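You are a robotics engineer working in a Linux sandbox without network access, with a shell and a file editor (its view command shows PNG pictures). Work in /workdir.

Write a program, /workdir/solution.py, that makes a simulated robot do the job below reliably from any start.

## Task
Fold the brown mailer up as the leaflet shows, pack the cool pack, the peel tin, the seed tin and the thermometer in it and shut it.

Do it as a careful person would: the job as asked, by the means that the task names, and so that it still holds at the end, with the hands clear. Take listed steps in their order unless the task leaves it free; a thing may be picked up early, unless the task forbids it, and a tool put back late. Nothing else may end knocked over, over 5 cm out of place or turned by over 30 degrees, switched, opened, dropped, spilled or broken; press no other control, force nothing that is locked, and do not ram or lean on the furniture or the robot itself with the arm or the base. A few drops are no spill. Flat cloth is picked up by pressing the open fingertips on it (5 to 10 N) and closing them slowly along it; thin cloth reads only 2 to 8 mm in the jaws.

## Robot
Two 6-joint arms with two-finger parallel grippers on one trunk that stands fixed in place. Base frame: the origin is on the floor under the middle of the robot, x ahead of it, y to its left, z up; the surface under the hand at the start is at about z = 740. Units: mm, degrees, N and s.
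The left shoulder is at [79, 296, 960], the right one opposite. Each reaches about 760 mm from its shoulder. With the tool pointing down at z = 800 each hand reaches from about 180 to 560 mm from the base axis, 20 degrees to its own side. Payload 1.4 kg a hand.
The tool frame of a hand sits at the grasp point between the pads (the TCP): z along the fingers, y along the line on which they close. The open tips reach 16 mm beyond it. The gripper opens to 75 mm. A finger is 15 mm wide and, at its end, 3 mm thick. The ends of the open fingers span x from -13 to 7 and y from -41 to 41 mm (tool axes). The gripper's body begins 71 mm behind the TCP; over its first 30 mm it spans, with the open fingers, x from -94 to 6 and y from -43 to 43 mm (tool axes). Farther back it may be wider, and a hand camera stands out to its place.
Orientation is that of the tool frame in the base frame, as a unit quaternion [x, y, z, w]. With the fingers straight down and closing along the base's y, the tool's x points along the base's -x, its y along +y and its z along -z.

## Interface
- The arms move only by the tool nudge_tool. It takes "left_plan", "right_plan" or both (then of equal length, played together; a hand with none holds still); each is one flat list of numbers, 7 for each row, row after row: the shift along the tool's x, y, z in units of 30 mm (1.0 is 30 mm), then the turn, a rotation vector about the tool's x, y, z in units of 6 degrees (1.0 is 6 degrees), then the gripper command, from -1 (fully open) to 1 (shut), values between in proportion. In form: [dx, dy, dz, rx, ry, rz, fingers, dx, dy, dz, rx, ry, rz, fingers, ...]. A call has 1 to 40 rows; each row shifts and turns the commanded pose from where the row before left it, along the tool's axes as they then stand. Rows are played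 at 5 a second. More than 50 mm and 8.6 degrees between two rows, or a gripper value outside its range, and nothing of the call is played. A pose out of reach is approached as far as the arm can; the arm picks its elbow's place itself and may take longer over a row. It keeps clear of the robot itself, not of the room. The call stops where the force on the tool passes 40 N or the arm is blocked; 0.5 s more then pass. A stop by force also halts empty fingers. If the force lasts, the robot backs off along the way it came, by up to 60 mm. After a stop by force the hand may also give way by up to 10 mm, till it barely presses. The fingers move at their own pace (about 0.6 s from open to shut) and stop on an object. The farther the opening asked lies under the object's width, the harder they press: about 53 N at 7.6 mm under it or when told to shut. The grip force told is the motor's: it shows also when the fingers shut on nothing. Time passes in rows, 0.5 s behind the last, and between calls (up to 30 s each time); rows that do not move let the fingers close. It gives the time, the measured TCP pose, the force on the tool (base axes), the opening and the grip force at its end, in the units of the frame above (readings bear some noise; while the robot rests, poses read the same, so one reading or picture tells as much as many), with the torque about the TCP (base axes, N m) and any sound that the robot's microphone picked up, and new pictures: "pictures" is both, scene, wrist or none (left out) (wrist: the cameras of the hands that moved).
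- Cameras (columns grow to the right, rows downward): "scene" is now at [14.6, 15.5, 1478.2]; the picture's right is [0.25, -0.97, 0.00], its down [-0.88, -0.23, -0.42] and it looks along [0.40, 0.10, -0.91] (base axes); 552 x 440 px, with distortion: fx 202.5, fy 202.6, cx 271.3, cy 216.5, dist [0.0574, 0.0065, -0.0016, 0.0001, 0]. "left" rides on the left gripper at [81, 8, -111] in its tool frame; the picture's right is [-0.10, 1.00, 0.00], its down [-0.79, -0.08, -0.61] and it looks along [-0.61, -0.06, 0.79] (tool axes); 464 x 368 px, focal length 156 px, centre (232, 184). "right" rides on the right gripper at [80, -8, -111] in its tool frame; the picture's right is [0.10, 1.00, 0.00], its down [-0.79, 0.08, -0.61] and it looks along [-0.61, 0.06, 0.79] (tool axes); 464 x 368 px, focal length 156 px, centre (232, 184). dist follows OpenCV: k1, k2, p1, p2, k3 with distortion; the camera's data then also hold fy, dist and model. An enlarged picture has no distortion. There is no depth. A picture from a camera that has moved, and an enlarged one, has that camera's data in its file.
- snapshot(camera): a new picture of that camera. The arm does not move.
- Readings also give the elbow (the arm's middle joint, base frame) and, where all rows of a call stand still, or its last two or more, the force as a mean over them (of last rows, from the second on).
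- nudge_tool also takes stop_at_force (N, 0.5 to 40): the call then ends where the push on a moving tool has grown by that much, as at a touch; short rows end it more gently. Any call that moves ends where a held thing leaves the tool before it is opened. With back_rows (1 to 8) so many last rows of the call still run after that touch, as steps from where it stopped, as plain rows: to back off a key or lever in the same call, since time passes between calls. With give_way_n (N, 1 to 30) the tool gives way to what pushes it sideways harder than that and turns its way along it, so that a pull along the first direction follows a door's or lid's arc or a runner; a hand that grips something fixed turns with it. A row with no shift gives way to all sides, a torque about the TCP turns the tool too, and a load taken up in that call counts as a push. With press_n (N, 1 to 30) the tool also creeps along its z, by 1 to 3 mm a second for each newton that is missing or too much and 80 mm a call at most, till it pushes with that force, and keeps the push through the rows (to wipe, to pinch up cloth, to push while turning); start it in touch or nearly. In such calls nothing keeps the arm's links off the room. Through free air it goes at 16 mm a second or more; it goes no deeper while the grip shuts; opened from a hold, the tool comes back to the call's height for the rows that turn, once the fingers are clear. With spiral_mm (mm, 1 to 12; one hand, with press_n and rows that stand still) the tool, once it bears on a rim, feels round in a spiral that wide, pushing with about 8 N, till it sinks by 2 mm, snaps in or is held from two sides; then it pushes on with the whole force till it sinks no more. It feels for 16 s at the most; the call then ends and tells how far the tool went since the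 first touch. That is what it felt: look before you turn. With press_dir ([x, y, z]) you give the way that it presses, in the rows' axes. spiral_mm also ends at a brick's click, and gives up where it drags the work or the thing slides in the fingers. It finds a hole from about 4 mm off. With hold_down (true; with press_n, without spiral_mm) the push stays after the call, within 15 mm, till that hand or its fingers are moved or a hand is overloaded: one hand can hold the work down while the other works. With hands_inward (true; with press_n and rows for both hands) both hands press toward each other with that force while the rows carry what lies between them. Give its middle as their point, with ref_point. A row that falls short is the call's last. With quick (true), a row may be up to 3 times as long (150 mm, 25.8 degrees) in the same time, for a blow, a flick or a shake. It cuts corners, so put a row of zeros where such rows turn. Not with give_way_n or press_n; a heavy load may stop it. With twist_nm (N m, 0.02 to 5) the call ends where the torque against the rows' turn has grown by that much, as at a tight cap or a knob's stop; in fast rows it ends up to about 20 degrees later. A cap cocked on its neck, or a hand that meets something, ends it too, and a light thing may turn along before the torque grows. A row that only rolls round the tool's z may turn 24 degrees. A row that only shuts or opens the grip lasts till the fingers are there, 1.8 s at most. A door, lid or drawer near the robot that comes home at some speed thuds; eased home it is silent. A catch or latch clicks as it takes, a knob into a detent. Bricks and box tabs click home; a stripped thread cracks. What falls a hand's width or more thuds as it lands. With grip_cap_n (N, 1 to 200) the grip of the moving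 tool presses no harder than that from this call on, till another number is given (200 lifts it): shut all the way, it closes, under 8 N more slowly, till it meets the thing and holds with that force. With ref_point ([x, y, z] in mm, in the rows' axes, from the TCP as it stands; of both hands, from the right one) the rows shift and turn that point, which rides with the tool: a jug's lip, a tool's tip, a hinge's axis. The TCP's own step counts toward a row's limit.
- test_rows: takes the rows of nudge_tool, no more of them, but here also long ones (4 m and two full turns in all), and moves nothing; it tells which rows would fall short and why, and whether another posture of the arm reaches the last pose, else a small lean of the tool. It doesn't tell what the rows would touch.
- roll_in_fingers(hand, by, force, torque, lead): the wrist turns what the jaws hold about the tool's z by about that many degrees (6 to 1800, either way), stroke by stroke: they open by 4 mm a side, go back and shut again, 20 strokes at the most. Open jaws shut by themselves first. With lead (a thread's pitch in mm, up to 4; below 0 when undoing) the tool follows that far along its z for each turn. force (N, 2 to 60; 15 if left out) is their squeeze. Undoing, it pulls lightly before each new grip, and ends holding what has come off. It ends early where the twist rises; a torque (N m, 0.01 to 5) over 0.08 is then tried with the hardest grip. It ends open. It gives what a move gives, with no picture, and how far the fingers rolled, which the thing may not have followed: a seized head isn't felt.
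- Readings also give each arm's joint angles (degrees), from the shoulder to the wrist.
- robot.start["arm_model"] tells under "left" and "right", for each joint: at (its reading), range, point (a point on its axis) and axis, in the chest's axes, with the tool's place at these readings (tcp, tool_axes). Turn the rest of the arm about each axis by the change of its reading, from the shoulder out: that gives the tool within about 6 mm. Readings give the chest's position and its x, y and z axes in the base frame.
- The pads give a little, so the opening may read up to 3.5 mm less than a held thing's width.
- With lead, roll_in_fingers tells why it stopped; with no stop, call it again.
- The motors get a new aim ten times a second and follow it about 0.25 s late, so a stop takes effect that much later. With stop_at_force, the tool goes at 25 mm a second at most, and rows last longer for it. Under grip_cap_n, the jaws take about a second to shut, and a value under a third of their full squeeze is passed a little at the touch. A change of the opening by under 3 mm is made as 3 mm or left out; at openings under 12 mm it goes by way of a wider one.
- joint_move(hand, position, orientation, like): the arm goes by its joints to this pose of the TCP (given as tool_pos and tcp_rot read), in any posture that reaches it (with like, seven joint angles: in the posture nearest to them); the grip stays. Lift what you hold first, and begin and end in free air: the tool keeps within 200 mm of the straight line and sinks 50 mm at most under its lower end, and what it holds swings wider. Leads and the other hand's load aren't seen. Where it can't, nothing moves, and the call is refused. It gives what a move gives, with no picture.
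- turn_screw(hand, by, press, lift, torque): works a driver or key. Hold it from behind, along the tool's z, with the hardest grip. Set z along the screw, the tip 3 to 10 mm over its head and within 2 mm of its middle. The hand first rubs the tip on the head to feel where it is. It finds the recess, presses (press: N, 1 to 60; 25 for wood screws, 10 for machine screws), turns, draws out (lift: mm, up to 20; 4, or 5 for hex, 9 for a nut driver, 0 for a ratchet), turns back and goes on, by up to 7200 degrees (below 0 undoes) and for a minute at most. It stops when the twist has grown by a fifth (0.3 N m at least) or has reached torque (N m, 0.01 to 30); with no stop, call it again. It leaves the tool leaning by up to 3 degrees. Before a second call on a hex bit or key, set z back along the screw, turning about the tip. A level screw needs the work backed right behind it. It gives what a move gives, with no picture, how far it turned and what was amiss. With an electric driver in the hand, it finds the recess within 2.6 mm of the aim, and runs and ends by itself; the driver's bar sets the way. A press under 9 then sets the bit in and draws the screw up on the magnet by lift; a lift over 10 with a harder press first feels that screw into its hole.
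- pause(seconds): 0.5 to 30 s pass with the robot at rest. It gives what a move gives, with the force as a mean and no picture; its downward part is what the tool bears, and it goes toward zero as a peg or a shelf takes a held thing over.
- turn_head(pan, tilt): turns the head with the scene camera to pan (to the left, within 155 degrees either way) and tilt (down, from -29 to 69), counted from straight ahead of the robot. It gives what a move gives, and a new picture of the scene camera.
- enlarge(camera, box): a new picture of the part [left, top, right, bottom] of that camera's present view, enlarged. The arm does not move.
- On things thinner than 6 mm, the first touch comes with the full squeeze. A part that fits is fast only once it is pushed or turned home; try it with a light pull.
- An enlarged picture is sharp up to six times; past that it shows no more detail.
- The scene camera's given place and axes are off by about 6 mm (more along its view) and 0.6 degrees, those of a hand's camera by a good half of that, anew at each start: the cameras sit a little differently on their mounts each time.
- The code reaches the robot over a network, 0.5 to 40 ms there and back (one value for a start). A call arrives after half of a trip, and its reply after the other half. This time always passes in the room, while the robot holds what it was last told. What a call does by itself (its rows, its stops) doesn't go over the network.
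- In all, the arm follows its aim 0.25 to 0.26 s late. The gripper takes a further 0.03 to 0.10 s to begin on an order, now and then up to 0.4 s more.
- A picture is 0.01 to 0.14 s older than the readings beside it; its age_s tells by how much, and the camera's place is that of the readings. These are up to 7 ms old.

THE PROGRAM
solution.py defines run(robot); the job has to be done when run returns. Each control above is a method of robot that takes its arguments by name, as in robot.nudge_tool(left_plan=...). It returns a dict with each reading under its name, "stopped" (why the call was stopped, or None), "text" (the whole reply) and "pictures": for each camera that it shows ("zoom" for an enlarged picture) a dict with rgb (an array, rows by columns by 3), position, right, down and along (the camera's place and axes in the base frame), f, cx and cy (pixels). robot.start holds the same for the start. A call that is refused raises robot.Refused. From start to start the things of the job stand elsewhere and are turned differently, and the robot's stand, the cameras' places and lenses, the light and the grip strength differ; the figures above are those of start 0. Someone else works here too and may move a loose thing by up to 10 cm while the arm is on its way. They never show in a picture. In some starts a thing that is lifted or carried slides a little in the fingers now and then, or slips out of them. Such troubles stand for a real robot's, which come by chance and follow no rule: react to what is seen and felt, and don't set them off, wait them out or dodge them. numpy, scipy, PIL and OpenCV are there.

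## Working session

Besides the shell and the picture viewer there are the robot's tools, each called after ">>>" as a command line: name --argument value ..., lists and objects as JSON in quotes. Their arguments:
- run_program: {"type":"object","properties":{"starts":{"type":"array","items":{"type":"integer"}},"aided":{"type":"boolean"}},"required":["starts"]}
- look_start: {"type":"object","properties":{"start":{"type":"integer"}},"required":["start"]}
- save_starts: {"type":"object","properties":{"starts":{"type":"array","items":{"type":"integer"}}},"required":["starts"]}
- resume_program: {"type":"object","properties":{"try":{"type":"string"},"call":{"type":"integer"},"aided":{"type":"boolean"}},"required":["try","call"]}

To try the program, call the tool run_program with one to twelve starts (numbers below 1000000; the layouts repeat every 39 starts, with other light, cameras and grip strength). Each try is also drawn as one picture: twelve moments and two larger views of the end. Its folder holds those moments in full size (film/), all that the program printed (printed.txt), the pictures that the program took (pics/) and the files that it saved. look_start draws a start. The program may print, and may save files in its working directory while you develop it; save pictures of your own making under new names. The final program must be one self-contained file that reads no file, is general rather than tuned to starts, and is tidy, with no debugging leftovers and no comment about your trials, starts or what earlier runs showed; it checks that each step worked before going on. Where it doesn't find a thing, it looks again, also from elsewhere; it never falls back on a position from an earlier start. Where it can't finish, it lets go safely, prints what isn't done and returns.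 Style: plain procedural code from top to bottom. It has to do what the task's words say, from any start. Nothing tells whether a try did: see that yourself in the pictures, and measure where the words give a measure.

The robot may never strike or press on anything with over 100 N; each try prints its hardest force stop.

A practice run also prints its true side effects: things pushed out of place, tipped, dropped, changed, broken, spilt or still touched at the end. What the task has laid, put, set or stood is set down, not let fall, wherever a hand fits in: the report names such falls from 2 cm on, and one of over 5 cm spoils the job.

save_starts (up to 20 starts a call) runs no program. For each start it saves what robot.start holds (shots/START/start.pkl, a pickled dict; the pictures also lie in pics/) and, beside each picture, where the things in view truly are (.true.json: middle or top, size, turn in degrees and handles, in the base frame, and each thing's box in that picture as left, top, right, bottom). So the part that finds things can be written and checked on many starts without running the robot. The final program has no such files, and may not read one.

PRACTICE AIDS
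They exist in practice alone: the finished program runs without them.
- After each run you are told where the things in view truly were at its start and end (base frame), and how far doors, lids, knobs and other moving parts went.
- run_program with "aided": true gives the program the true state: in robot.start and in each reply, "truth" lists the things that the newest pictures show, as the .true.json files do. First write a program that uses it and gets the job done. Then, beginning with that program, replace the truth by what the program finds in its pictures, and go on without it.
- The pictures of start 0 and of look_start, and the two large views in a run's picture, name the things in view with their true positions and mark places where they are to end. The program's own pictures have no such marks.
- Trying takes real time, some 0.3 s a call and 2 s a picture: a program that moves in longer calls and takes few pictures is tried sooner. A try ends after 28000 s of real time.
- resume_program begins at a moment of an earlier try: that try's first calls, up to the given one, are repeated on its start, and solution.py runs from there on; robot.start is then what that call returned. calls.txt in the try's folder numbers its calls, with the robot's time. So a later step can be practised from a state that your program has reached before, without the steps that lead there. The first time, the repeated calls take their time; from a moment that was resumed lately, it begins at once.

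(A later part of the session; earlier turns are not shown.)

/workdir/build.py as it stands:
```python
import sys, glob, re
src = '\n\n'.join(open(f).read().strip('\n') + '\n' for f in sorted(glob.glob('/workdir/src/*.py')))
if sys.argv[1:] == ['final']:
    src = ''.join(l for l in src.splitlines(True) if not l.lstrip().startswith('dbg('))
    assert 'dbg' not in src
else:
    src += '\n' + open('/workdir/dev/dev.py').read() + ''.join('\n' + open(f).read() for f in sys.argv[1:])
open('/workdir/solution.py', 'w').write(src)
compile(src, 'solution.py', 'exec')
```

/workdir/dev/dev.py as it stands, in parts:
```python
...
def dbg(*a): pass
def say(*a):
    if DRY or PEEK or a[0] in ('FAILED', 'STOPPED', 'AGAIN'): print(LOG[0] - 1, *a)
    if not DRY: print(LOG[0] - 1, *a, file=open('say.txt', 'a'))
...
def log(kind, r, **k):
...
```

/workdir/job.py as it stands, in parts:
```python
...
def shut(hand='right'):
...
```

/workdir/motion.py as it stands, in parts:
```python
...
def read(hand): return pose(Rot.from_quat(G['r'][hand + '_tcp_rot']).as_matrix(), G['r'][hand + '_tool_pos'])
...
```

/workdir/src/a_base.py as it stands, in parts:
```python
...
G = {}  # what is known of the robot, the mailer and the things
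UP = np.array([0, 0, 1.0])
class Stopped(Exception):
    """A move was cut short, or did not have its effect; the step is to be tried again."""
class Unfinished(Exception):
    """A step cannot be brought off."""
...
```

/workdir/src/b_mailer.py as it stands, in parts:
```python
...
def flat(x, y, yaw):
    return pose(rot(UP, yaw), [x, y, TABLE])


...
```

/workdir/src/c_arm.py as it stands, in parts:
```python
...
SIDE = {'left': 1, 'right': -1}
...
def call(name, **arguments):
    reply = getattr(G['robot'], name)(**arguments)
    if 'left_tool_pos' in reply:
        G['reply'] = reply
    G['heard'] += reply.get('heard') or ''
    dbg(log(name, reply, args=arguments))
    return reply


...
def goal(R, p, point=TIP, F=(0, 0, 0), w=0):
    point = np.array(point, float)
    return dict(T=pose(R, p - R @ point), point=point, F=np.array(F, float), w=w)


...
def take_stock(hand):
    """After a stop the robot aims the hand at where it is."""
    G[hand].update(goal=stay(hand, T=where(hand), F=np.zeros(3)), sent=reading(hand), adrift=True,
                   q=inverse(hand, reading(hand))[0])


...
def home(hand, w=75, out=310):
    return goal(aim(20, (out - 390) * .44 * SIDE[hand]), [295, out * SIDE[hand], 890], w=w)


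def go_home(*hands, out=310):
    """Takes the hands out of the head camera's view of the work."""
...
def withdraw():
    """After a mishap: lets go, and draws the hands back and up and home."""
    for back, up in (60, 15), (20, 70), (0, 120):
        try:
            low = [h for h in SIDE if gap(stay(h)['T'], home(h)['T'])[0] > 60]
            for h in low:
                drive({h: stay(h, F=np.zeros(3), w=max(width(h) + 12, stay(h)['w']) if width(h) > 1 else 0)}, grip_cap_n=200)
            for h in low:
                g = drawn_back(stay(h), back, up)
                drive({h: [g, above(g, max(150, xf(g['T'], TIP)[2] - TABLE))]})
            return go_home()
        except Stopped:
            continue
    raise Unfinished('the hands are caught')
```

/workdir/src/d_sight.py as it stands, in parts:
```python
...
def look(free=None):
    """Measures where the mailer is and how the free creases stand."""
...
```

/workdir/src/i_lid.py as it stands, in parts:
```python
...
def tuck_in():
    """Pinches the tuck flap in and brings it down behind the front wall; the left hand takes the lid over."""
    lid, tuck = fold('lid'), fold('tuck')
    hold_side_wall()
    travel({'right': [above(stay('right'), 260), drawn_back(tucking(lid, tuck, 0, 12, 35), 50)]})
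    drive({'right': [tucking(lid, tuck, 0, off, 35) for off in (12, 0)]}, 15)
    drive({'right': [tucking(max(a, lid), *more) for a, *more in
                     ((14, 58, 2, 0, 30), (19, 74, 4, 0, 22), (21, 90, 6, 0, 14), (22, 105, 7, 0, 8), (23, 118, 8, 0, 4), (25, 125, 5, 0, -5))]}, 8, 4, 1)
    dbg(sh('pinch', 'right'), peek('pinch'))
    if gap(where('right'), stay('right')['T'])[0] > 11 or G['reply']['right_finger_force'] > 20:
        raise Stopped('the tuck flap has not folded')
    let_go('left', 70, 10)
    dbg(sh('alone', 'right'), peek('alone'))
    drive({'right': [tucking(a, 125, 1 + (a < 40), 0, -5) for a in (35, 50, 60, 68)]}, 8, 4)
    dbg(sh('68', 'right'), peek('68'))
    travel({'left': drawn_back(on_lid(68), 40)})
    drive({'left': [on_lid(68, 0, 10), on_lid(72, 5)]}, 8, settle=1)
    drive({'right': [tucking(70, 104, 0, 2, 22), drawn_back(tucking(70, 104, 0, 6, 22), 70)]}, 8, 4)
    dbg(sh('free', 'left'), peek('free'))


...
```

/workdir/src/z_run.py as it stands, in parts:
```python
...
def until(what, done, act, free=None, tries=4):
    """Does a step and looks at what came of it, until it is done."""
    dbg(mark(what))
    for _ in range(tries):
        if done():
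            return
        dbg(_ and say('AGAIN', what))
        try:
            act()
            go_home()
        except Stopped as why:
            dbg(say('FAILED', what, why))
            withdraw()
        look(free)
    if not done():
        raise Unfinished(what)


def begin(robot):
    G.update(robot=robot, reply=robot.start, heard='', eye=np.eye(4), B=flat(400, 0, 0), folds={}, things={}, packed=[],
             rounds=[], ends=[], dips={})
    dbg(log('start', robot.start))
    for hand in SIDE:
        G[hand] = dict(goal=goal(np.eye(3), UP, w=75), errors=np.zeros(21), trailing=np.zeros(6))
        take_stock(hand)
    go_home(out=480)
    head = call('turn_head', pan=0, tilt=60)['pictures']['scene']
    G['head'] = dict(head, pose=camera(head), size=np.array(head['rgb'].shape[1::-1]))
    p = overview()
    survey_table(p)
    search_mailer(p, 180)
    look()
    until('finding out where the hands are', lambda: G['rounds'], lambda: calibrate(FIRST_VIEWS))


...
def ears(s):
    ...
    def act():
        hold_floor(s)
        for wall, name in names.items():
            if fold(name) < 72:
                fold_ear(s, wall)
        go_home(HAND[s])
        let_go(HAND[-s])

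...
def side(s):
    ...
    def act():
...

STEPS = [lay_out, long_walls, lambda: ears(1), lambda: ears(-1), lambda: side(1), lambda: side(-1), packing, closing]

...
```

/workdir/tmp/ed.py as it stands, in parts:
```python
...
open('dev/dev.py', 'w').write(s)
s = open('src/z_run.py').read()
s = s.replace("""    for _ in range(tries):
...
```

>>> resume_program --try "079_start22" --call 472 --aided true

```text
start 22: the program ran to its end; ended at 1087 s after 36 calls; force stops 0; side effects: none; picture: runs/090_start22/film.png
truly, at the start (base frame, mm): brown mailer middle [491.0, 126.0, 741.0], turned -117.0 degrees; cool pack middle [465.0, 388.0, 749.0], turned -63.0 degrees; brown mailer inside top [494.0, 124.0, 743.0], turned -117.0 degrees; peel tin middle [591.0, 403.0, 749.0], turned -72.0 degrees; seed tin middle [416.0, -138.0, 749.0], turned 22.0 degrees; thermometer middle [488.0, -252.0, 748.0], turned -174.0 degrees; brown mailer right inner wall middle [407.0, -41.0, 741.0], turned to 0.0 degrees (shut 90.0, open 0.0); brown mailer right wall top middle [422.0, -13.0, 741.0], turned to 0.0 degrees (shut 90.0, open 0.0); brown mailer right outer wall middle [436.0, 16.0, 741.0], turned to -0.0 degrees (shut 90.0, open 0.0); brown mailer right front ear middle [364.0, 61.0, 741.0], turned to -0.0 degrees (shut 90.0, open 0.0); brown mailer right back ear middle [515.0, -14.0, 741.0], turned to 0.0 degrees (shut 90.0, open 0.0); brown mailer front wall middle [414.0, 164.0, 741.0], turned to 0.0 degrees (shut 90.0, open 0.0); brown mailer right lid wing middle [597.0, -43.0, 741.0], turned to 0.0 degrees (shut 90.0, open 0.0); brown mailer back wall middle [567.0, 88.0, 741.0], turned to -0.0 degrees (shut 90.0, open 0.0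); brown mailer lid middle [642.0, 50.0, 741.0], turned to -0.0 degrees (shut 90.0, open 0.0); brown mailer left front ear middle [467.0, 266.0, 741.0], turned to -0.0 degrees (shut 90.0, open 0.0)
truly, at the end (base frame, mm): brown mailer middle [449.0, 3.0, 741.0], turned -93.0 degrees; brown mailer right wall top middle [445.0, -87.0, 799.0], turned to 91.9 degrees (shut 90.0, open 0.0); brown mailer left wall top middle [454.0, 93.0, 799.0], turned to 92.8 degrees (shut 90.0, open 0.0); brown mailer right outer wall middle [444.0, -90.0, 771.0], turned to 89.5 degrees (shut 90.0, open 0.0); brown mailer left outer wall middle [454.0, 97.0, 771.0], turned to 89.5 degrees (shut 90.0, open 0.0); brown mailer right inner wall middle [445.0, -83.0, 771.0], turned to 87.4 degrees (shut 90.0, open 0.0); brown mailer left inner wall middle [453.0, 89.0, 771.0], turned to 86.5 degrees (shut 90.0, open 0.0); brown mailer right lid wing middle [445.0, -77.0, 776.0], turned to 95.7 degrees (shut 90.0, open 0.0); brown mailer left lid wing middle [453.0, 83.0, 776.0], turned to 94.8 degrees (shut 90.0, open 0.0); brown mailer front wall middle [392.0, 6.0, 770.0], turned to 89.1 degrees (shut 90.0, open 0.0); brown mailer tuck flap middle [395.0, 6.0, 769.0], turned to 88.5 degrees (shut 90.0, open 0.0); brown mailer lid middle [449.0, 3.0, 797.0], turned to 91.1 degrees (shut 90.0, open 0.0); brown mailer back wall middle [505.0, 0.0, 771.0], turned to 91.3 degrees (shut 90.0, open 0.0)
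truly, parts that move: brown mailer right inner wall turns from 90 (shut) to 0 (open) degrees: 0 at the start, 0 to 87.4 on the way, 87.4 at the end; brown mailer right wall top turns from 90 (shut) to 0 (open) degrees: 0 at the start, 0 to 91.9 on the way, 91.9 at the end; brown mailer right outer wall turns from 90 (shut) to 0 (open) degrees: -0 at the start, -0 to 89.5 on the way, 89.5 at the end; brown mailer right front ear turns from 90 (shut) to 0 (open) degrees: -0 at the start, -0 to 89.5 on the way, 89.5 at the end; brown mailer right back ear turns from 90 (shut) to 0 (open) degrees: 0 at the start, 0 to 0 on the way, 0 at the end; brown mailer front wall turns from 90 (shut) to 0 (open) degrees: 0 at the start, 0 to 89.5 on the way, 89.1 at the end; brown mailer right lid wing turns from 90 (shut) to 0 (open) degrees: 0 at the start, 0 to 97.8 on the way, 95.7 at the end; brown mailer back wall turns from 90 (shut) to 0 (open) degrees: -0 at the start, -0 to 91.3 on the way, 91.3 at the end
473 look [436.   0. -94.] err [-4.3  0.1  0.4] tilt 0 tuck:50/50 tR:83/92 tL:82/92
473 MARK shutting the lid t=984
475 side [436.   0. -94.] err [-4.3  0.1  0.4] tilt 0 tuck:49/50 tR:83/92 tL:82/92
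481 TILTED right 2
484 pinch r [  2.9  -6.8 129. ] miss [ 2.9 -0.5 -1.1] F [-1.4  6.3  4.9] w 29.5 ff 2.6
485 peek pinch [440.   0. -94.   0.] back:90 front:90 iL:86 lid:26 oL:90 tL:94 tR:92 tuck:130 wL:95 wR:96
486 STOPPED stopped in row 6 (right hand): the held thing left the tool; the commanded pose 
487 alone r [  2.1  -5.  130.5] miss [2.1 1.3 0.3] F [ 2.2 -2.8  3.4] w 29.2 ff 1.4
488 peek alone [440.   1. -94.   0.] back:90 front:90 iL:86 lid:24 oL:90 tL:93 tR:92 tuck:130 wL:95 wR:96
489 68 r [  2.1 -38.5  64.6] miss [ 2.1 -1.  -3. ] F [ 1.  -0.1  4.5] w 29.5 ff 3.0
490 peek 68 [443.   2. -94.   0.] front:90 feR:90 iR:87 lid:69 oL:90 tL:93 tR:92 tuck:128 wL:95 wR:96
493 free l [-50.6 -13.3  79.8] miss [-0.6 -3.6 -4.1] F [-0.7  0.9  3.4] w 0.0 ff 43.8
494 peek free [449.   3. -93.   0.] back:91 front:90 iL:86 lid:74 oL:90 tL:93 tR:92 tuck:101 wL:95 wR:96
498 90 l [-52.7 -15.6  54.7] miss [-2.7 -1.6 -7.3] F [-0.2 -1.8  7.7] w 0.0 ff 43.0
499 peek 90 [449.   3. -93.   0.] back:91 front:89 iL:86 lid:91 oL:90 tL:93 tR:92 tuck:88 wL:95 wR:96
503 look [444.   3. -93.] err [-4.6 -0.5  0.4] tilt 0 lid:91 tuck:84 feR:81/90 tR:83/92 tL:82/93
505 side [444.   3. -93.] err [-4.6 -0.5  0.4] tilt 0 lid:92/91 tuck:83/88 tR:83/92 tL:82/93
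508 peek end [449.   3. -93.   0.] front:89 iL:86 iR:87 oL:90 oR:90 tL:93 tR:92 tuck:88 wL:95 wR:96
```

```bash
cd /workdir && python3 - <<'E'
s=open('src/i_lid.py').read()
s=s.replace("""> 11 or G['reply']['right_finger_force'] > 20:""","""> 11 or not .5 < G['reply']['right_finger_force'] < 20:""")
s=s.replace("(25, 125, 5, 0, -5))","(25, 125, 5, 0, -4))").replace("1 + (a < 40), 0, -5)","1 + (a < 40), 0, -4)")
open('src/i_lid.py','w').write(s)
s=open('src/c_arm.py').read()
s=s.replace("""    reply = getattr(G['robot'], name)(**arguments)
""","""    try:
        reply = getattr(G['robot'], name)(**arguments)
    except G['robot'].Refused as why:
        for hand in SIDE:
            take_stock(hand)
        raise Stopped(why) from None
""").replace("""    G['heard'] += reply.get('heard') or ''
""","")
s=s.replace('''"""After a mishap: lets go, and draws the hands back and up and home."""''','''"""After a mishap: lets go, and draws the hands back and up and home; tells whether they got there."""''')
s=s.replace("""            return go_home()
        except Stopped:
            continue
    raise Unfinished('the hands are caught')""","""            go_home()
            return True
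        except Stopped:
            continue
    return False""")
open('src/c_arm.py','w').write(s)
s=open('src/z_run.py').read()
a=s.index("    for _ in range(tries):"); b=s.index("def begin")
s=s[:a]+"""    for tried in range(tries + 1):
        try:
            if tried:
                look(free)
            if done():
                return
            if tried < tries:
                dbg(tried and say('AGAIN', what))
                act()
                go_home()
        except Stopped as why:
            dbg(say('FAILED', what, why))
            if not withdraw():
                raise Unfinished(f'{what}: {why}') from None
    raise Unfinished(what)


"""+s[b:]
s=s.replace("heard='', ","")
a=s.index("STEPS = [")
s=s[:a]+'''STEPS = {'finding the mailer': begin, 'laying it out': lay_out, 'the front and back walls': long_walls,
         'the right ears': lambda: ears(1), 'the left ears': lambda: ears(-1),
         'the right side wall': lambda: side(1), 'the left side wall': lambda: side(-1),
         'packing': packing, 'shutting the mailer': closing}


def run(robot):
    G.update(robot=robot, reply=robot.start, eye=np.eye(4), B=flat(400, 0, 0), folds={}, things={}, packed=[],
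             rounds=[], ends=[], dips={})
    dbg(log('start', robot.start))
    for hand in SIDE:
        G[hand] = dict(goal=goal(np.eye(3), UP, w=75), errors=np.zeros(21), trailing=np.zeros(6))
        take_stock(hand)
    for i, step in enumerate(STEPS.values()):
        try:
            step()
        except (Stopped, Unfinished) as why:
            withdraw()
            print(f'Gave up at {why}. Not done:', ', '.join(list(STEPS)[i:]))
            return
    print('The mailer is folded, packed and shut.')
'''
a=s.index("def begin(robot):"); b=s.index("    go_home(out=480)")
s=s[:a]+'def begin():\n    """Finds the table and the blank, and calibrates on it."""\n'+s[b:]
open('src/z_run.py','w').write(s)
E
sed -n 1,40p src/z_run.py; python3 build.py; nproc
```

```text
# ---------------------------------------------------------------- the job

def until(what, done, act, free=None, tries=4):
    """Does a step and looks at what came of it, until it is done."""
    dbg(mark(what))
    for tried in range(tries + 1):
        try:
            if tried:
                look(free)
            if done():
                return
            if tried < tries:
                dbg(tried and say('AGAIN', what))
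                act()
                go_home()
        except Stopped as why:
            dbg(say('FAILED', what, why))
            if not withdraw():
                raise Unfinished(f'{what}: {why}') from None
    raise Unfinished(what)


def begin():
    """Finds the table and the blank, and calibrates on it."""
    go_home(out=480)
    head = call('turn_head', pan=0, tilt=60)['pictures']['scene']
    G['head'] = dict(head, pose=camera(head), size=np.array(head['rgb'].shape[1::-1]))
    p = overview()
    survey_table(p)
    search_mailer(p, 180)
    look()
    until('finding out where the hands are', lambda: G['rounds'], lambda: calibrate(FIRST_VIEWS))


def lay_out():
    """Moves the things out of the way and slides the blank crosswise before the robot."""
    s = 1 if abs(wrapped(place_of(G['B'])[2])) < 90 else -1
    target = flat(max(350, G['edge'] + 75), -60 * s, 90 - 90 * s)
    swept = np.concatenate([xf(on_the_way(G['B'], target, t), card_points({}, 27))[:, :2] for t in np.linspace(0, 1, 9)])
    go_home(out=480)
2
```

>>> run_program --starts '[1,2,3,4,6,7,8,9,10,11,12,13]' --aided true

```text
start 1: the program ran to its end; ended at 430 s after 235 calls; force stops 4, the hardest at 40 N; side effects: none; picture: runs/091_start1/film.png
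truly, at the start (base frame, mm): brown mailer middle [390.0, -48.0, 741.0], turned -52.0 degrees; cool pack middle [490.0, 278.0, 749.0], turned 16.0 degrees; brown mailer inside top [394.0, -46.0, 743.0], turned -52.0 degrees; peel tin middle [502.0, 183.0, 749.0], turned 3.0 degrees; seed tin middle [532.0, -306.0, 749.0], turned 165.0 degrees; thermometer middle [502.0, -469.0, 748.0], turned -46.0 degrees; brown mailer left wall top middle [295.0, 74.0, 741.0], turned to 0.0 degrees (shut 90.0, open 0.0); brown mailer left outer wall middle [315.0, 49.0, 741.0], turned to -0.0 degrees (shut 90.0, open 0.0); brown mailer left inner wall middle [276.0, 99.0, 741.0], turned to 0.0 degrees (shut 90.0, open 0.0); brown mailer left back ear middle [386.0, 94.0, 741.0], turned to 0.0 degrees (shut 90.0, open 0.0); brown mailer left front ear middle [253.0, -9.0, 741.0], turned to -0.0 degrees (shut 90.0, open 0.0); brown mailer left lid wing middle [461.0, 138.0, 741.0], turned to 0.0 degrees (shut 90.0, open 0.0); brown mailer back wall middle [458.0, 5.0, 741.0], turned to -0.0 degrees (shut 90.0, open 0.0); brown mailer front wall middle [323.0, -100.0, 741.0], turned to 0.0 degrees (shut 90.0, open 0.0); brown mailer lid middle [524.0, 56.0, 741.0], turned to -0.0 degrees (shut 90.0, open 0.0); brown mailer right front ear middle [395.0, -190.0, 741.0], turned to -0.0 degrees (shut 90.0, open 0.0)
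truly, at the end (base frame, mm): brown mailer middle [353.0, -10.0, 742.0], turned 4.0 degrees; cool pack middle [441.0, 400.0, 749.0], turned -1.0 degrees; brown mailer inside top [352.0, -6.0, 743.0], turned 4.0 degrees; peel tin middle [335.0, 444.0, 749.0], turned 18.0 degrees; seed tin middle [401.0, -390.0, 749.0], turned -180.0 degrees; thermometer middle [502.0, -469.0, 748.0], turned -46.0 degrees; brown mailer tuck flap middle [342.0, 141.0, 905.0], turned to 16.7 degrees (shut 90.0, open 0.0); brown mailer lid middle [345.0, 96.0, 840.0], turned to -24.9 degrees (shut 90.0, open 0.0); brown mailer left lid wing middle [242.0, 89.0, 841.0], turned to 0.5 degrees (shut 90.0, open 0.0); brown mailer right lid wing middle [448.0, 104.0, 840.0], turned to -0.6 degrees (shut 90.0, open 0.0); brown mailer left front ear middle [243.0, -81.0, 769.0], turned to -7.4 degrees (shut 90.0, open 0.0); brown mailer front wall middle [357.0, -70.0, 770.0], turned to 82.8 degrees (shut 90.0, open 0.0); brown mailer back wall middle [348.0, 54.0, 770.0], turned to 75.2 degrees (shut 90.0, open 0.0); brown mailer left back ear middle [234.0, 50.0, 767.0], turned to -12.3 degrees (shut 90.0, open 0.0); brown mailer right back ear middle [462.0, 67.0, 767.0], turned to -12.1 degrees (shut 90.0, open 0.0); brown mailer right front ear middle [471.0, -65.0, 769.0], turned to -7.4 degrees (shut 90.0, open 0.0)
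truly, parts that move: brown mailer left wall top turns from 90 (shut) to 0 (open) degrees: 0 at the start, 0 to 0.3 on the way, 0.3 at the end; brown mailer left outer wall turns from 90 (shut) to 0 (open) degrees: -0 at the start, -0.5 to 0.3 on the way, 0.1 at the end; brown mailer left inner wall turns from 90 (shut) to 0 (open) degrees: 0 at the start, 0 to 0.2 on the way, 0.2 at the end; brown mailer left back ear turns from 90 (shut) to 0 (open) degrees: 0 at the start, -27.7 to 0.4 on the way, -12.3 at the end; brown mailer left front ear turns from 90 (shut) to 0 (open) degrees: -0 at the start, -18.3 to -0 on the way, -7.4 at the end; brown mailer left lid wing turns from 90 (shut) to 0 (open) degrees: 0 at the start, -0.1 to 0.6 on the way, 0.5 at the end; brown mailer back wall turns from 90 (shut) to 0 (open) degrees: -0 at the start, -0.4 to 147.6 on the way, 75.2 at the end; brown mailer front wall turns from 90 (shut) to 0 (open) degrees: 0 at the start, 0 to 141.8 on the way, 82.8 at the end
93 AGAIN sliding the blank into place
184 STOPPED stopped in row 19 (left hand): the force on the tool passed its limit at 40 N (t
184 FAILED folding the front wall up stopped in row 19 (left hand): the force on the tool passed its limit at 40 N (the readings are from after the stop); the commanded pose is now the measured one
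192 AGAIN folding the front wall up
198 STOPPED stopped in row 19 (left hand): the force on the tool passed its limit at 40 N (t
198 FAILED folding the front wall up stopped in row 19 (left hand): the force on the tool passed its limit at 40 N (the readings are from after the stop); the commanded pose is now the measured one
206 AGAIN folding the front wall up
212 STOPPED stopped in row 19 (left hand): the force on the tool passed its limit at 40 N (t
212 FAILED folding the front wall up stopped in row 19 (left hand): the force on the tool passed its limit at 40 N (the readings are from after the stop); the commanded pose is now the measured one
220 AGAIN folding the front wall up
226 STOPPED stopped in row 19 (left hand): the force on the tool passed its limit at 40 N (t
226 FAILED folding the front wall up stopped in row 19 (left hand): the force on the tool passed its limit at 40 N (the readings are from after the stop); the commanded pose is now the measured one
Gave up at folding the front wall up. Not done: the front and back walls, the right ears, the left ears, the right side wall, the left side wall, packing, shutting the mailer

start 2: the program ran to its end; ended at 456 s after 245 calls; force stops 4, the hardest at 40 N; side effects: none; picture: runs/091_start2/film.png
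truly, at the start (base frame, mm): brown mailer middle [289.0, 105.0, 741.0], turned -89.0 degrees; cool pack middle [296.0, 544.0, 749.0], turned -171.0 degrees; brown mailer inside top [293.0, 105.0, 743.0], turned -89.0 degrees; peel tin middle [369.0, 396.0, 749.0], turned 24.0 degrees; seed tin middle [478.0, -274.0, 749.0], turned -139.0 degrees; thermometer middle [326.0, -201.0, 748.0], turned -145.0 degrees; brown mailer right outer wall middle [291.0, -17.0, 741.0], turned to -0.0 degrees (shut 90.0, open 0.0); brown mailer right wall top middle [291.0, -50.0, 741.0], turned to 0.0 degrees (shut 90.0, open 0.0); brown mailer right inner wall middle [292.0, -82.0, 741.0], turned to 0.0 degrees (shut 90.0, open 0.0); brown mailer right front ear middle [207.0, -11.0, 741.0], turned to -0.0 degrees (shut 90.0, open 0.0); brown mailer right back ear middle [375.0, -9.0, 741.0], turned to 0.0 degrees (shut 90.0, open 0.0); brown mailer left outer wall middle [288.0, 228.0, 741.0], turned to -0.0 degrees (shut 90.0, open 0.0); brown mailer left wall top middle [287.0, 260.0, 741.0], turned to 0.0 degrees (shut 90.0, open 0.0); brown mailer left inner wall middle [287.0, 292.0, 741.0], turned to 0.0 degrees (shut 90.0, open 0.0); brown mailer front wall middle [204.0, 104.0, 741.0], turned to 0.0 degrees (shut 90.0, open 0.0); brown mailer left back ear middle [372.0, 221.0, 741.0], turned to 0.0 degrees (shut 90.0, open 0.0)
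truly, at the end (base frame, mm): brown mailer middle [350.0, -10.0, 742.0], turned 1.0 degrees; cool pack middle [296.0, 544.0, 749.0], turned -171.0 degrees; brown mailer inside top [350.0, -6.0, 743.0], turned 1.0 degrees; peel tin middle [369.0, 396.0, 749.0], turned 24.0 degrees; seed tin middle [424.0, -403.0, 749.0], turned -124.0 degrees; thermometer middle [346.0, -477.0, 748.0], turned -179.0 degrees; brown mailer tuck flap middle [348.0, 142.0, 906.0], turned to 17.2 degrees (shut 90.0, open 0.0); brown mailer lid middle [349.0, 98.0, 840.0], turned to -22.0 degrees (shut 90.0, open 0.0); brown mailer left lid wing middle [245.0, 98.0, 840.0], turned to 0.1 degrees (shut 90.0, open 0.0); brown mailer right lid wing middle [452.0, 100.0, 840.0], turned to -0.7 degrees (shut 90.0, open 0.0); brown mailer left front ear middle [236.0, -75.0, 768.0], turned to -7.9 degrees (shut 90.0, open 0.0); brown mailer front wall middle [350.0, -70.0, 770.0], turned to 81.8 degrees (shut 90.0, open 0.0); brown mailer back wall middle [349.0, 55.0, 769.0], turned to 73.0 degrees (shut 90.0, open 0.0); brown mailer left back ear middle [234.0, 56.0, 767.0], turned to -4.8 degrees (shut 90.0, open 0.0); brown mailer right front ear middle [465.0, -72.0, 768.0], turned to -7.9 degrees (shut 90.0, open 0.0); brown mailer right back ear middle [464.0, 58.0, 767.0], turned to -4.8 degrees (shut 90.0, open 0.0)
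truly, parts that move: brown mailer right outer wall turns from 90 (shut) to 0 (open) degrees: -0 at the start, -0 to 0.9 on the way, 0.9 at the end; brown mailer right wall top turns from 90 (shut) to 0 (open) degrees: 0 at the start, 0 to 0.5 on the way, -0 at the end; brown mailer right inner wall turns from 90 (shut) to 0 (open) degrees: 0 at the start, 0 to 0 on the way, -0 at the end; brown mailer right front ear turns from 90 (shut) to 0 (open) degrees: -0 at the start, -18.7 to 0.1 on the way, -7.9 at the end; brown mailer right back ear turns from 90 (shut) to 0 (open) degrees: 0 at the start, -16.7 to 0.3 on the way, -4.8 at the end; brown mailer left outer wall turns from 90 (shut) to 0 (open) degrees: -0 at the start, -0 to 0.9 on the way, 0.2 at the end; brown mailer left wall top turns from 90 (shut) to 0 (open) degrees: 0 at the start, -0.3 to 0 on the way, -0.3 at the end; brown mailer left inner wall turns from 90 (shut) to 0 (open) degrees: 0 at the start, -0.1 to 0 on the way, -0.1 at the end
80 AGAIN sliding the blank into place
86 AGAIN sliding the blank into place
134 AGAIN lifting the front wall
158 STOPPED stopped in row 6 (left hand): the held thing left the tool; the commanded pose i
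193 STOPPED stopped in row 19 (left hand): the force on the tool passed its limit at 40 N (t
193 FAILED folding the front wall up stopped in row 19 (left hand): the force on the tool passed its limit at 40 N (the readings are from after the stop); the commanded pose is now the measured one
201 AGAIN folding the front wall up
208 STOPPED stopped in row 18 (left hand): the force on the tool passed its limit at 40 N (t
208 FAILED folding the front wall up stopped in row 18 (left hand): the force on the tool passed its limit at 40 N (the readings are from after the stop); the commanded pose is now the measured one
216 AGAIN folding the front wall up
222 STOPPED stopped in row 19 (left hand): the force on the tool passed its limit at 40 N (t
222 FAILED folding the front wall up stopped in row 19 (left hand): the force on the tool passed its limit at 40 N (the readings are from after the stop); the commanded pose is now the measured one
230 AGAIN folding the front wall up
236 STOPPED stopped in row 18 (left hand): the force on the tool passed its limit at 40 N (t
236 FAILED folding the front wall up stopped in row 18 (left hand): the force on the tool passed its limit at 40 N (the readings are from after the stop); the commanded pose is now the measured one
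Gave up at folding the front wall up. Not done: the front and back walls, the right ears, the left ears, the right side wall, the left side wall, packing, shutting the mailer

start 3: the program ran to its end; ended at 979 s after 470 calls; force stops 0; side effects: none; picture: runs/091_start3/film.png
truly, at the start (base frame, mm): brown mailer middle [369.0, 131.0, 741.0], turned -139.0 degrees; cool pack middle [322.0, 329.0, 749.0], turned 21.0 degrees; brown mailer inside top [372.0, 128.0, 743.0], turned -139.0 degrees; peel tin middle [518.0, 477.0, 749.0], turned -140.0 degrees; seed tin middle [311.0, -168.0, 749.0], turned 141.0 degrees; thermometer middle [443.0, -298.0, 748.0], turned -117.0 degrees; brown mailer right wall top middle [251.0, 31.0, 741.0], turned to 0.0 degrees (shut 90.0, open 0.0); brown mailer right inner wall middle [227.0, 10.0, 741.0], turned to 0.0 degrees (shut 90.0, open 0.0); brown mailer right outer wall middle [276.0, 52.0, 741.0], turned to -0.0 degrees (shut 90.0, open 0.0); brown mailer right back ear middle [337.0, -7.0, 741.0], turned to 0.0 degrees (shut 90.0, open 0.0); brown mailer right lid wing middle [401.0, -65.0, 741.0], turned to 0.0 degrees (shut 90.0, open 0.0); brown mailer right front ear middle [227.0, 121.0, 741.0], turned to -0.0 degrees (shut 90.0, open 0.0); brown mailer front wall middle [314.0, 196.0, 741.0], turned to 0.0 degrees (shut 90.0, open 0.0); brown mailer back wall middle [425.0, 66.0, 741.0], turned to -0.0 degrees (shut 90.0, open 0.0); brown mailer lid middle [479.0, 2.0, 741.0], turned to -0.0 degrees (shut 90.0, open 0.0); brown mailer left front ear middle [402.0, 270.0, 741.0], turned to -0.0 degrees (shut 90.0, open 0.0)
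truly, at the end (base frame, mm): brown mailer middle [398.0, 7.0, 741.0], turned -88.0 degrees; brown mailer left wall top middle [395.0, 97.0, 799.0], turned to 93.2 degrees (shut 90.0, open 0.0); brown mailer left front ear middle [363.0, 96.0, 770.0], turned to 89.5 degrees (shut 90.0, open 0.0); brown mailer left outer wall middle [395.0, 101.0, 771.0], turned to 89.5 degrees (shut 90.0, open 0.0); brown mailer left inner wall middle [395.0, 94.0, 771.0], turned to 86.1 degrees (shut 90.0, open 0.0); brown mailer left lid wing middle [396.0, 88.0, 776.0], turned to 94.3 degrees (shut 90.0, open 0.0); brown mailer right wall top middle [401.0, -83.0, 800.0], turned to 85.5 degrees (shut 90.0, open 0.0); brown mailer right front ear middle [369.0, -84.0, 770.0], turned to 89.5 degrees (shut 90.0, open 0.0); brown mailer right outer wall middle [401.0, -86.0, 771.0], turned to 89.5 degrees (shut 90.0, open 0.0); brown mailer right inner wall middle [401.0, -79.0, 772.0], turned to 93.8 degrees (shut 90.0, open 0.0); brown mailer right lid wing middle [401.0, -73.0, 776.0], turned to 95.6 degrees (shut 90.0, open 0.0); brown mailer front wall middle [341.0, 5.0, 770.0], turned to 89.1 degrees (shut 90.0, open 0.0); brown mailer lid middle [398.0, 7.0, 797.0], turned to 91.1 degrees (shut 90.0, open 0.0); brown mailer tuck flap middle [344.0, 5.0, 769.0], turned to 88.5 degrees (shut 90.0, open 0.0); brown mailer back wall middle [454.0, 9.0, 771.0], turned to 91.3 degrees (shut 90.0, open 0.0)
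truly, parts that move: brown mailer right wall top turns from 90 (shut) to 0 (open) degrees: 0 at the start, -1 to 86.3 on the way, 85.5 at the end; brown mailer right inner wall turns from 90 (shut) to 0 (open) degrees: 0 at the start, -0.1 to 110.8 on the way, 93.8 at the end; brown mailer right outer wall turns from 90 (shut) to 0 (open) degrees: -0 at the start, -0.2 to 90.7 on the way, 89.5 at the end; brown mailer right back ear turns from 90 (shut) to 0 (open) degrees: 0 at the start, -27.8 to 141.5 on the way, 89.5 at the end; brown mailer right lid wing turns from 90 (shut) to 0 (open) degrees: 0 at the start, 0 to 161.6 on the way, 95.6 at the end; brown mailer right front ear turns from 90 (shut) to 0 (open) degrees: -0 at the start, -27.9 to 145.5 on the way, 89.5 at the end; brown mailer front wall turns from 90 (shut) to 0 (open) degrees: 0 at the start, 0 to 146.8 on the way, 89.1 at the end; brown mailer back wall turns from 90 (shut) to 0 (open) degrees: -0 at the start, -0.5 to 148.1 on the way, 91.3 at the end
93 AGAIN sliding the blank into place
99 AGAIN sliding the blank into place
148 AGAIN lifting the front wall
284 STOPPED stopped in row 4 (right hand): the held thing left the tool; the commanded pose 
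323 STOPPED stopped in row 5 (left hand): the held thing left the tool; the commanded pose i
The mailer is folded, packed and shut.

start 4: the program ran to its end; ended at 1071 s after 523 calls; force stops 1, the hardest at 40 N; side effects: none; picture: runs/091_start4/film.png
truly, at the start (base frame, mm): brown mailer middle [431.0, 1.0, 741.0], turned -85.0 degrees; cool pack middle [492.0, 276.0, 749.0], turned -145.0 degrees; brown mailer inside top [435.0, 2.0, 743.0], turned -85.0 degrees; peel tin middle [355.0, 319.0, 749.0], turned 54.0 degrees; seed tin middle [363.0, -256.0, 749.0], turned -62.0 degrees; thermometer middle [531.0, -282.0, 748.0], turned 32.0 degrees; brown mailer right front ear middle [358.0, -121.0, 741.0], turned to -0.0 degrees (shut 90.0, open 0.0); brown mailer right wall top middle [445.0, -153.0, 741.0], turned to 0.0 degrees (shut 90.0, open 0.0); brown mailer right inner wall middle [448.0, -185.0, 741.0], turned to 0.0 degrees (shut 90.0, open 0.0); brown mailer right outer wall middle [442.0, -121.0, 741.0], turned to -0.0 degrees (shut 90.0, open 0.0); brown mailer front wall middle [346.0, -7.0, 741.0], turned to 0.0 degrees (shut 90.0, open 0.0); brown mailer right back ear middle [525.0, -105.0, 741.0], turned to 0.0 degrees (shut 90.0, open 0.0); brown mailer left front ear middle [337.0, 108.0, 741.0], turned to -0.0 degrees (shut 90.0, open 0.0); brown mailer left outer wall middle [420.0, 123.0, 741.0], turned to -0.0 degrees (shut 90.0, open 0.0); brown mailer left wall top middle [417.0, 155.0, 741.0], turned to 0.0 degrees (shut 90.0, open 0.0); brown mailer back wall middle [516.0, 9.0, 741.0], turned to -0.0 degrees (shut 90.0, open 0.0)
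truly, at the end (base frame, mm): brown mailer middle [413.0, 12.0, 741.0], turned -96.0 degrees; brown mailer left front ear middle [391.0, 105.0, 770.0], turned to 89.5 degrees (shut 90.0, open 0.0); brown mailer left wall top middle [423.0, 101.0, 799.0], turned to 93.0 degrees (shut 90.0, open 0.0); brown mailer right wall top middle [403.0, -78.0, 800.0], turned to 87.5 degrees (shut 90.0, open 0.0); brown mailer left outer wall middle [423.0, 104.0, 771.0], turned to 89.5 degrees (shut 90.0, open 0.0); brown mailer right front ear middle [371.0, -75.0, 770.0], turned to 89.5 degrees (shut 90.0, open 0.0); brown mailer left inner wall middle [422.0, 97.0, 771.0], turned to 86.2 degrees (shut 90.0, open 0.0); brown mailer left lid wing middle [422.0, 91.0, 776.0], turned to 94.9 degrees (shut 90.0, open 0.0); brown mailer right outer wall middle [402.0, -81.0, 771.0], turned to 89.5 degrees (shut 90.0, open 0.0); brown mailer right inner wall middle [403.0, -74.0, 771.0], turned to 91.8 degrees (shut 90.0, open 0.0); brown mailer right lid wing middle [404.0, -68.0, 776.0], turned to 94.6 degrees (shut 90.0, open 0.0); brown mailer front wall middle [356.0, 18.0, 770.0], turned to 89.1 degrees (shut 90.0, open 0.0); brown mailer tuck flap middle [359.0, 17.0, 769.0], turned to 88.5 degrees (shut 90.0, open 0.0); brown mailer lid middle [413.0, 12.0, 797.0], turned to 91.1 degrees (shut 90.0, open 0.0); brown mailer back wall middle [468.0, 5.0, 771.0], turned to 91.3 degrees (shut 90.0, open 0.0)
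truly, parts that move: brown mailer right front ear turns from 90 (shut) to 0 (open) degrees: -0 at the start, -24.5 to 147.3 on the way, 89.5 at the end; brown mailer right wall top turns from 90 (shut) to 0 (open) degrees: 0 at the start, -0.7 to 89.6 on the way, 87.5 at the end; brown mailer right inner wall turns from 90 (shut) to 0 (open) degrees: 0 at the start, -0.1 to 111 on the way, 91.8 at the end; brown mailer right outer wall turns from 90 (shut) to 0 (open) degrees: -0 at the start, -0.2 to 90.6 on the way, 89.5 at the end; brown mailer front wall turns from 90 (shut) to 0 (open) degrees: 0 at the start, 0 to 145.2 on the way, 89.1 at the end; brown mailer right back ear turns from 90 (shut) to 0 (open) degrees: 0 at the start, -28 to 143.6 on the way, 89.5 at the end; brown mailer left front ear turns from 90 (shut) to 0 (open) degrees: -0 at the start, -24.5 to 147.1 on the way, 89.5 at the end; brown mailer left outer wall turns from 90 (shut) to 0 (open) degrees: -0 at the start, -0.6 to 90.5 on the way, 89.5 at the end
109 AGAIN sliding the blank into place
118 AGAIN sliding the blank into place
124 AGAIN sliding the blank into place
173 AGAIN lifting the front wall
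312 STOPPED stopped in row 4 (right hand): the held thing left the tool; the commanded pose 
313 STOPPED stopped in row 2 (right hand): the held thing left the tool; the commanded pose 
331 STOPPED stopped in row 1 (left hand): the force on the tool passed its limit at 40 N (th
331 FAILED lifting the left inner wall stopped in row 1 (left hand): the force on the tool passed its limit at 40 N (the readings are from after the stop); the commanded pose is now the measured one
337 AGAIN lifting the left inner wall
365 STOPPED stopped in row 6 (left hand): the held thing left the tool; the commanded pose i
366 STOPPED stopped in row 4 (left hand): the held thing left the tool; the commanded pose i
488 AGAIN folding the tuck flap
The mailer is folded, packed and shut.

start 6: the program ran to its end; ended at 242 s after 136 calls; force stops 0; side effects: none; picture: runs/091_start6/film.png
truly, at the start (base frame, mm): brown mailer middle [391.0, 145.0, 741.0], turned 96.0 degrees; cool pack middle [575.0, 318.0, 749.0], turned 32.0 degrees; brown mailer inside top [387.0, 145.0, 743.0], turned 96.0 degrees; peel tin middle [382.0, 452.0, 749.0], turned 134.0 degrees; seed tin middle [307.0, -107.0, 749.0], turned 5.0 degrees; thermometer middle [576.0, -106.0, 748.0], turned 179.0 degrees; brown mailer right back ear middle [294.0, 250.0, 741.0], turned to 0.0 degrees (shut 90.0, open 0.0); brown mailer left lid wing middle [233.0, 23.0, 741.0], turned to 0.0 degrees (shut 90.0, open 0.0); brown mailer left back ear middle [320.0, 21.0, 741.0], turned to 0.0 degrees (shut 90.0, open 0.0); brown mailer right wall top middle [373.0, 299.0, 741.0], turned to 0.0 degrees (shut 90.0, open 0.0); brown mailer right outer wall middle [377.0, 267.0, 741.0], turned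 to -0.0 degrees (shut 90.0, open 0.0); brown mailer right inner wall middle [370.0, 330.0, 741.0], turned to 0.0 degrees (shut 90.0, open 0.0); brown mailer right lid wing middle [210.0, 228.0, 741.0], turned to 0.0 degrees (shut 90.0, open 0.0); brown mailer left wall top middle [408.0, -9.0, 741.0], turned to 0.0 degrees (shut 90.0, open 0.0); brown mailer left outer wall middle [405.0, 23.0, 741.0], turned to -0.0 degrees (shut 90.0, open 0.0); brown mailer right front ear middle [462.0, 269.0, 741.0], turned to -0.0 degrees (shut 90.0, open 0.0)
truly, at the end (base frame, mm): brown mailer middle [328.0, 44.0, 742.0], turned 172.0 degrees; cool pack middle [488.0, 384.0, 749.0], turned 0.0 degrees; brown mailer inside top [328.0, 40.0, 743.0], turned 172.0 degrees; peel tin middle [382.0, 452.0, 749.0], turned 134.0 degrees; seed tin middle [420.0, -413.0, 749.0], turned 65.0 degrees; thermometer middle [540.0, -414.0, 748.0], turned -179.0 degrees; brown mailer tuck flap middle [292.0, -203.0, 742.0], turned to 0.0 degrees (shut 90.0, open 0.0); brown mailer right front ear middle [227.0, 144.0, 742.0], turned to 0.1 degrees (shut 90.0, open 0.0); brown mailer front wall middle [341.0, 128.0, 742.0], turned to 0.0 degrees (shut 90.0, open 0.0); brown mailer lid middle [304.0, -124.0, 742.0], turned to -0.0 degrees (shut 90.0, open 0.0); brown mailer left lid wing middle [406.0, -140.0, 742.0], turned to 0.1 degrees (shut 90.0, open 0.0); brown mailer right lid wing middle [202.0, -110.0, 742.0], turned to 0.1 degrees (shut 90.0, open 0.0); brown mailer left front ear middle [454.0, 110.0, 742.0], turned to 0.3 degrees (shut 90.0, open 0.0); brown mailer right outer wall middle [207.0, 62.0, 742.0], turned to 0.0 degrees (shut 90.0, open 0.0); brown mailer right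 wall top middle [175.0, 66.0, 742.0], turned to 0.1 degrees (shut 90.0, open 0.0); brown mailer back wall middle [316.0, -41.0, 742.0], turned to 0.0 degrees (shut 90.0, open 0.0)
truly, parts that move: brown mailer right back ear turns from 90 (shut) to 0 (open) degrees: 0 at the start, 0 to 0.1 on the way, 0.1 at the end; brown mailer left lid wing turns from 90 (shut) to 0 (open) degrees: 0 at the start, 0 to 0.1 on the way, 0.1 at the end; brown mailer left back ear turns from 90 (shut) to 0 (open) degrees: 0 at the start, -0.1 to 0.2 on the way, 0.1 at the end; brown mailer right wall top turns from 90 (shut) to 0 (open) degrees: 0 at the start, 0 to 0.1 on the way, 0.1 at the end; brown mailer right outer wall turns from 90 (shut) to 0 (open) degrees: -0 at the start, -0 to 0.1 on the way, 0 at the end; brown mailer right inner wall turns from 90 (shut) to 0 (open) degrees: 0 at the start, 0 to 0 on the way, -0 at the end; brown mailer right lid wing turns from 90 (shut) to 0 (open) degrees: 0 at the start, 0 to 0.1 on the way, 0.1 at the end; brown mailer left wall top turns from 90 (shut) to 0 (open) degrees: 0 at the start, 0 to 0 on the way, 0 at the end
93 AGAIN sliding the blank into place
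99 AGAIN sliding the blank into place
105 AGAIN sliding the blank into place
111 AGAIN sliding the blank into place
117 AGAIN sliding the blank into place
123 AGAIN sliding the blank into place
129 AGAIN sliding the blank into place
Gave up at sliding the blank into place. Not done: laying it out, the front and back walls, the right ears, the left ears, the right side wall, the left side wall, packing, shutting the mailer

start 7: the program ran to its end; ended at 1033 s after 507 calls; force stops 1, the hardest at 40 N; side effects: none; picture: runs/091_start7/film.png
truly, at the start (base frame, mm): brown mailer middle [514.0, 7.0, 741.0], turned 87.0 degrees; cool pack middle [534.0, 297.0, 749.0], turned -153.0 degrees; brown mailer inside top [510.0, 7.0, 743.0], turned 87.0 degrees; peel tin middle [692.0, 280.0, 749.0], turned -113.0 degrees; seed tin middle [407.0, -214.0, 749.0], turned 155.0 degrees; thermometer middle [629.0, -244.0, 748.0], turned -121.0 degrees; brown mailer right lid wing middle [350.0, 120.0, 741.0], turned to 0.0 degrees (shut 90.0, open 0.0); brown mailer left inner wall middle [503.0, -179.0, 741.0], turned to 0.0 degrees (shut 90.0, open 0.0); brown mailer right inner wall middle [525.0, 193.0, 741.0], turned to 0.0 degrees (shut 90.0, open 0.0); brown mailer right back ear middle [437.0, 127.0, 741.0], turned to 0.0 degrees (shut 90.0, open 0.0)
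truly, at the end (base frame, mm): brown mailer middle [421.0, 3.0, 741.0], turned -91.0 degrees; brown mailer left wall top middle [423.0, 94.0, 799.0], turned to 92.7 degrees (shut 90.0, open 0.0); brown mailer left front ear middle [391.0, 94.0, 770.0], turned to 89.5 degrees (shut 90.0, open 0.0); brown mailer left outer wall middle [423.0, 97.0, 771.0], turned to 89.5 degrees (shut 90.0, open 0.0); brown mailer right wall top middle [418.0, -87.0, 799.0], turned to 91.3 degrees (shut 90.0, open 0.0); brown mailer right front ear middle [386.0, -86.0, 770.0], turned to 89.5 degrees (shut 90.0, open 0.0); brown mailer left inner wall middle [423.0, 90.0, 771.0], turned to 86.6 degrees (shut 90.0, open 0.0); brown mailer left lid wing middle [423.0, 84.0, 776.0], turned to 93.5 degrees (shut 90.0, open 0.0); brown mailer right outer wall middle [418.0, -90.0, 771.0], turned to 89.5 degrees (shut 90.0, open 0.0); brown mailer right inner wall middle [418.0, -83.0, 771.0], turned to 88.0 degrees (shut 90.0, open 0.0); brown mailer right lid wing middle [419.0, -77.0, 776.0], turned to 94.3 degrees (shut 90.0, open 0.0); brown mailer front wall middle [364.0, 5.0, 770.0], turned to 89.1 degrees (shut 90.0, open 0.0); brown mailer tuck flap middle [367.0, 5.0, 769.0], turned to 88.5 degrees (shut 90.0, open 0.0); brown mailer lid middle [421.0, 3.0, 797.0], turned to 91.1 degrees (shut 90.0, open 0.0); brown mailer back wall middle [476.0, 2.0, 771.0], turned to 91.3 degrees (shut 90.0, open 0.0)
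truly, parts that move: brown mailer right lid wing turns from 90 (shut) to 0 (open) degrees: 0 at the start, -6.1 to 159.9 on the way, 94.3 at the end; brown mailer left inner wall turns from 90 (shut) to 0 (open) degrees: 0 at the start, 0 to 110.4 on the way, 86.6 at the end; brown mailer right inner wall turns from 90 (shut) to 0 (open) degrees: 0 at the start, 0 to 110.7 on the way, 88 at the end; brown mailer right back ear turns from 90 (shut) to 0 (open) degrees: 0 at the start, -27.8 to 143.5 on the way, 89.5 at the end; brown mailer right wall top turns from 90 (shut) to 0 (open) degrees: 0 at the start, -0.4 to 93 on the way, 91.3 at the end; brown mailer left wall top turns from 90 (shut) to 0 (open) degrees: 0 at the start, -0.7 to 99.4 on the way, 92.7 at the end; brown mailer left lid wing turns from 90 (shut) to 0 (open) degrees: 0 at the start, 0 to 157.2 on the way, 93.5 at the end; brown mailer left back ear turns from 90 (shut) to 0 (open) degrees: 0 at the start, -27.8 to 144.3 on the way, 89.5 at the end
110 AGAIN sliding the blank into place
116 AGAIN sliding the blank into place
258 STOPPED stopped in row 1 (right hand): the force on the tool passed its limit at 40 N (t
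258 FAILED lifting the right inner wall stopped in row 1 (right hand): the force on the tool passed its limit at 40 N (the readings are from after the stop); the commanded pose is now the measured one
264 AGAIN lifting the right inner wall
296 STOPPED stopped in row 5 (right hand): the held thing left the tool; the commanded pose 
297 STOPPED stopped in row 4 (right hand): the held thing left the tool; the commanded pose 
346 AGAIN folding the left side wall
354 STOPPED stopped in row 6 (left hand): the held thing left the tool; the commanded pose i
459 STOPPED stopped in row 9 (left hand): the held thing left the tool; the commanded pose i
490 STOPPED stopped in row 16 (right hand): the held thing left the tool; the commanded pose
The mailer is folded, packed and shut.

start 8: the program ran to its end; ended at 1036 s after 498 calls; force stops 0; side effects: none; picture: runs/091_start8/film.png
truly, at the start (base frame, mm): brown mailer middle [372.0, -44.0, 741.0], turned 53.0 degrees; cool pack middle [285.0, 324.0, 749.0], turned 97.0 degrees; brown mailer inside top [369.0, -41.0, 743.0], turned 53.0 degrees; peel tin middle [517.0, 221.0, 749.0], turned 35.0 degrees; seed tin middle [269.0, -396.0, 749.0], turned 84.0 degrees; thermometer middle [405.0, -303.0, 748.0], turned -54.0 degrees; brown mailer left front ear middle [369.0, -186.0, 741.0], turned to -0.0 degrees (shut 90.0, open 0.0); brown mailer left wall top middle [278.0, -167.0, 741.0], turned to 0.0 degrees (shut 90.0, open 0.0); brown mailer left inner wall middle [258.0, -192.0, 741.0], turned to 0.0 degrees (shut 90.0, open 0.0); brown mailer left outer wall middle [297.0, -141.0, 741.0], turned to -0.0 degrees (shut 90.0, open 0.0); brown mailer right lid wing middle [299.0, 142.0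, 741.0], turned to 0.0 degrees (shut 90.0, open 0.0); brown mailer right back ear middle [375.0, 99.0, 741.0], turned to 0.0 degrees (shut 90.0, open 0.0); brown mailer back wall middle [304.0, 8.0, 741.0], turned to -0.0 degrees (shut 90.0, open 0.0); brown mailer lid middle [237.0, 59.0, 741.0], turned to -0.0 degrees (shut 90.0, open 0.0); brown mailer front wall middle [439.0, -96.0, 741.0], turned to 0.0 degrees (shut 90.0, open 0.0); brown mailer right outer wall middle [446.0, 53.0, 741.0], turned to -0.0 degrees (shut 90.0, open 0.0)
truly, at the end (base frame, mm): brown mailer middle [394.0, -4.0, 741.0], turned -90.0 degrees; brown mailer right wall top middle [394.0, -94.0, 800.0], turned to 83.3 degrees (shut 90.0, open 0.0); brown mailer right front ear middle [362.0, -94.0, 770.0], turned to 89.5 degrees (shut 90.0, open 0.0); brown mailer right outer wall middle [394.0, -98.0, 771.0], turned to 89.6 degrees (shut 90.0, open 0.0); brown mailer left wall top middle [395.0, 86.0, 799.0], turned to 94.1 degrees (shut 90.0, open 0.0); brown mailer right inner wall middle [394.0, -90.0, 772.0], turned to 95.9 degrees (shut 90.0, open 0.0); brown mailer left front ear middle [363.0, 86.0, 770.0], turned to 89.5 degrees (shut 90.0, open 0.0); brown mailer right lid wing middle [394.0, -85.0, 776.0], turned to 93.2 degrees (shut 90.0, open 0.0); brown mailer left outer wall middle [395.0, 90.0, 771.0], turned to 89.5 degrees (shut 90.0, open 0.0); brown mailer left inner wall middle [395.0, 82.0, 771.0], turned to 85.2 degrees (shut 90.0, open 0.0); brown mailer left lid wing middle [395.0, 77.0, 776.0], turned to 94.0 degrees (shut 90.0, open 0.0); brown mailer front wall middle [337.0, -4.0, 770.0], turned to 89.1 degrees (shut 90.0, open 0.0); brown mailer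 tuck flap middle [340.0, -4.0, 769.0], turned to 88.5 degrees (shut 90.0, open 0.0); brown mailer lid middle [395.0, -4.0, 797.0], turned to 91.1 degrees (shut 90.0, open 0.0); brown mailer back wall middle [450.0, -4.0, 771.0], turned to 91.3 degrees (shut 90.0, open 0.0)
truly, parts that move: brown mailer left front ear turns from 90 (shut) to 0 (open) degrees: -0 at the start, -30 to 151.8 on the way, 89.5 at the end; brown mailer left wall top turns from 90 (shut) to 0 (open) degrees: 0 at the start, -1.3 to 99.3 on the way, 94.1 at the end; brown mailer left inner wall turns from 90 (shut) to 0 (open) degrees: 0 at the start, -0.1 to 106.8 on the way, 85.2 at the end; brown mailer left outer wall turns from 90 (shut) to 0 (open) degrees: -0 at the start, -0.2 to 90.4 on the way, 89.5 at the end; brown mailer right lid wing turns from 90 (shut) to 0 (open) degrees: 0 at the start, -7.3 to 157.3 on the way, 93.2 at the end; brown mailer right back ear turns from 90 (shut) to 0 (open) degrees: 0 at the start, -27.8 to 140.5 on the way, 89.5 at the end; brown mailer back wall turns from 90 (shut) to 0 (open) degrees: -0 at the start, -0.3 to 148.1 on the way, 91.3 at the end; brown mailer lid turns from 90 (shut) to 0 (open) degrees: -0 at the start, -51.7 to 91.1 on the way, 91.1 at the end
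78 FAILED moving the peel tin aside a bad grip
88 AGAIN moving the peel tin aside
109 AGAIN sliding the blank into place
115 AGAIN sliding the blank into place
121 AGAIN sliding the blank into place
127 AGAIN sliding the blank into place
133 AGAIN sliding the blank into place
195 AGAIN lifting the tuck flap
315 STOPPED stopped in row 4 (right hand): the held thing left the tool; the commanded pose 
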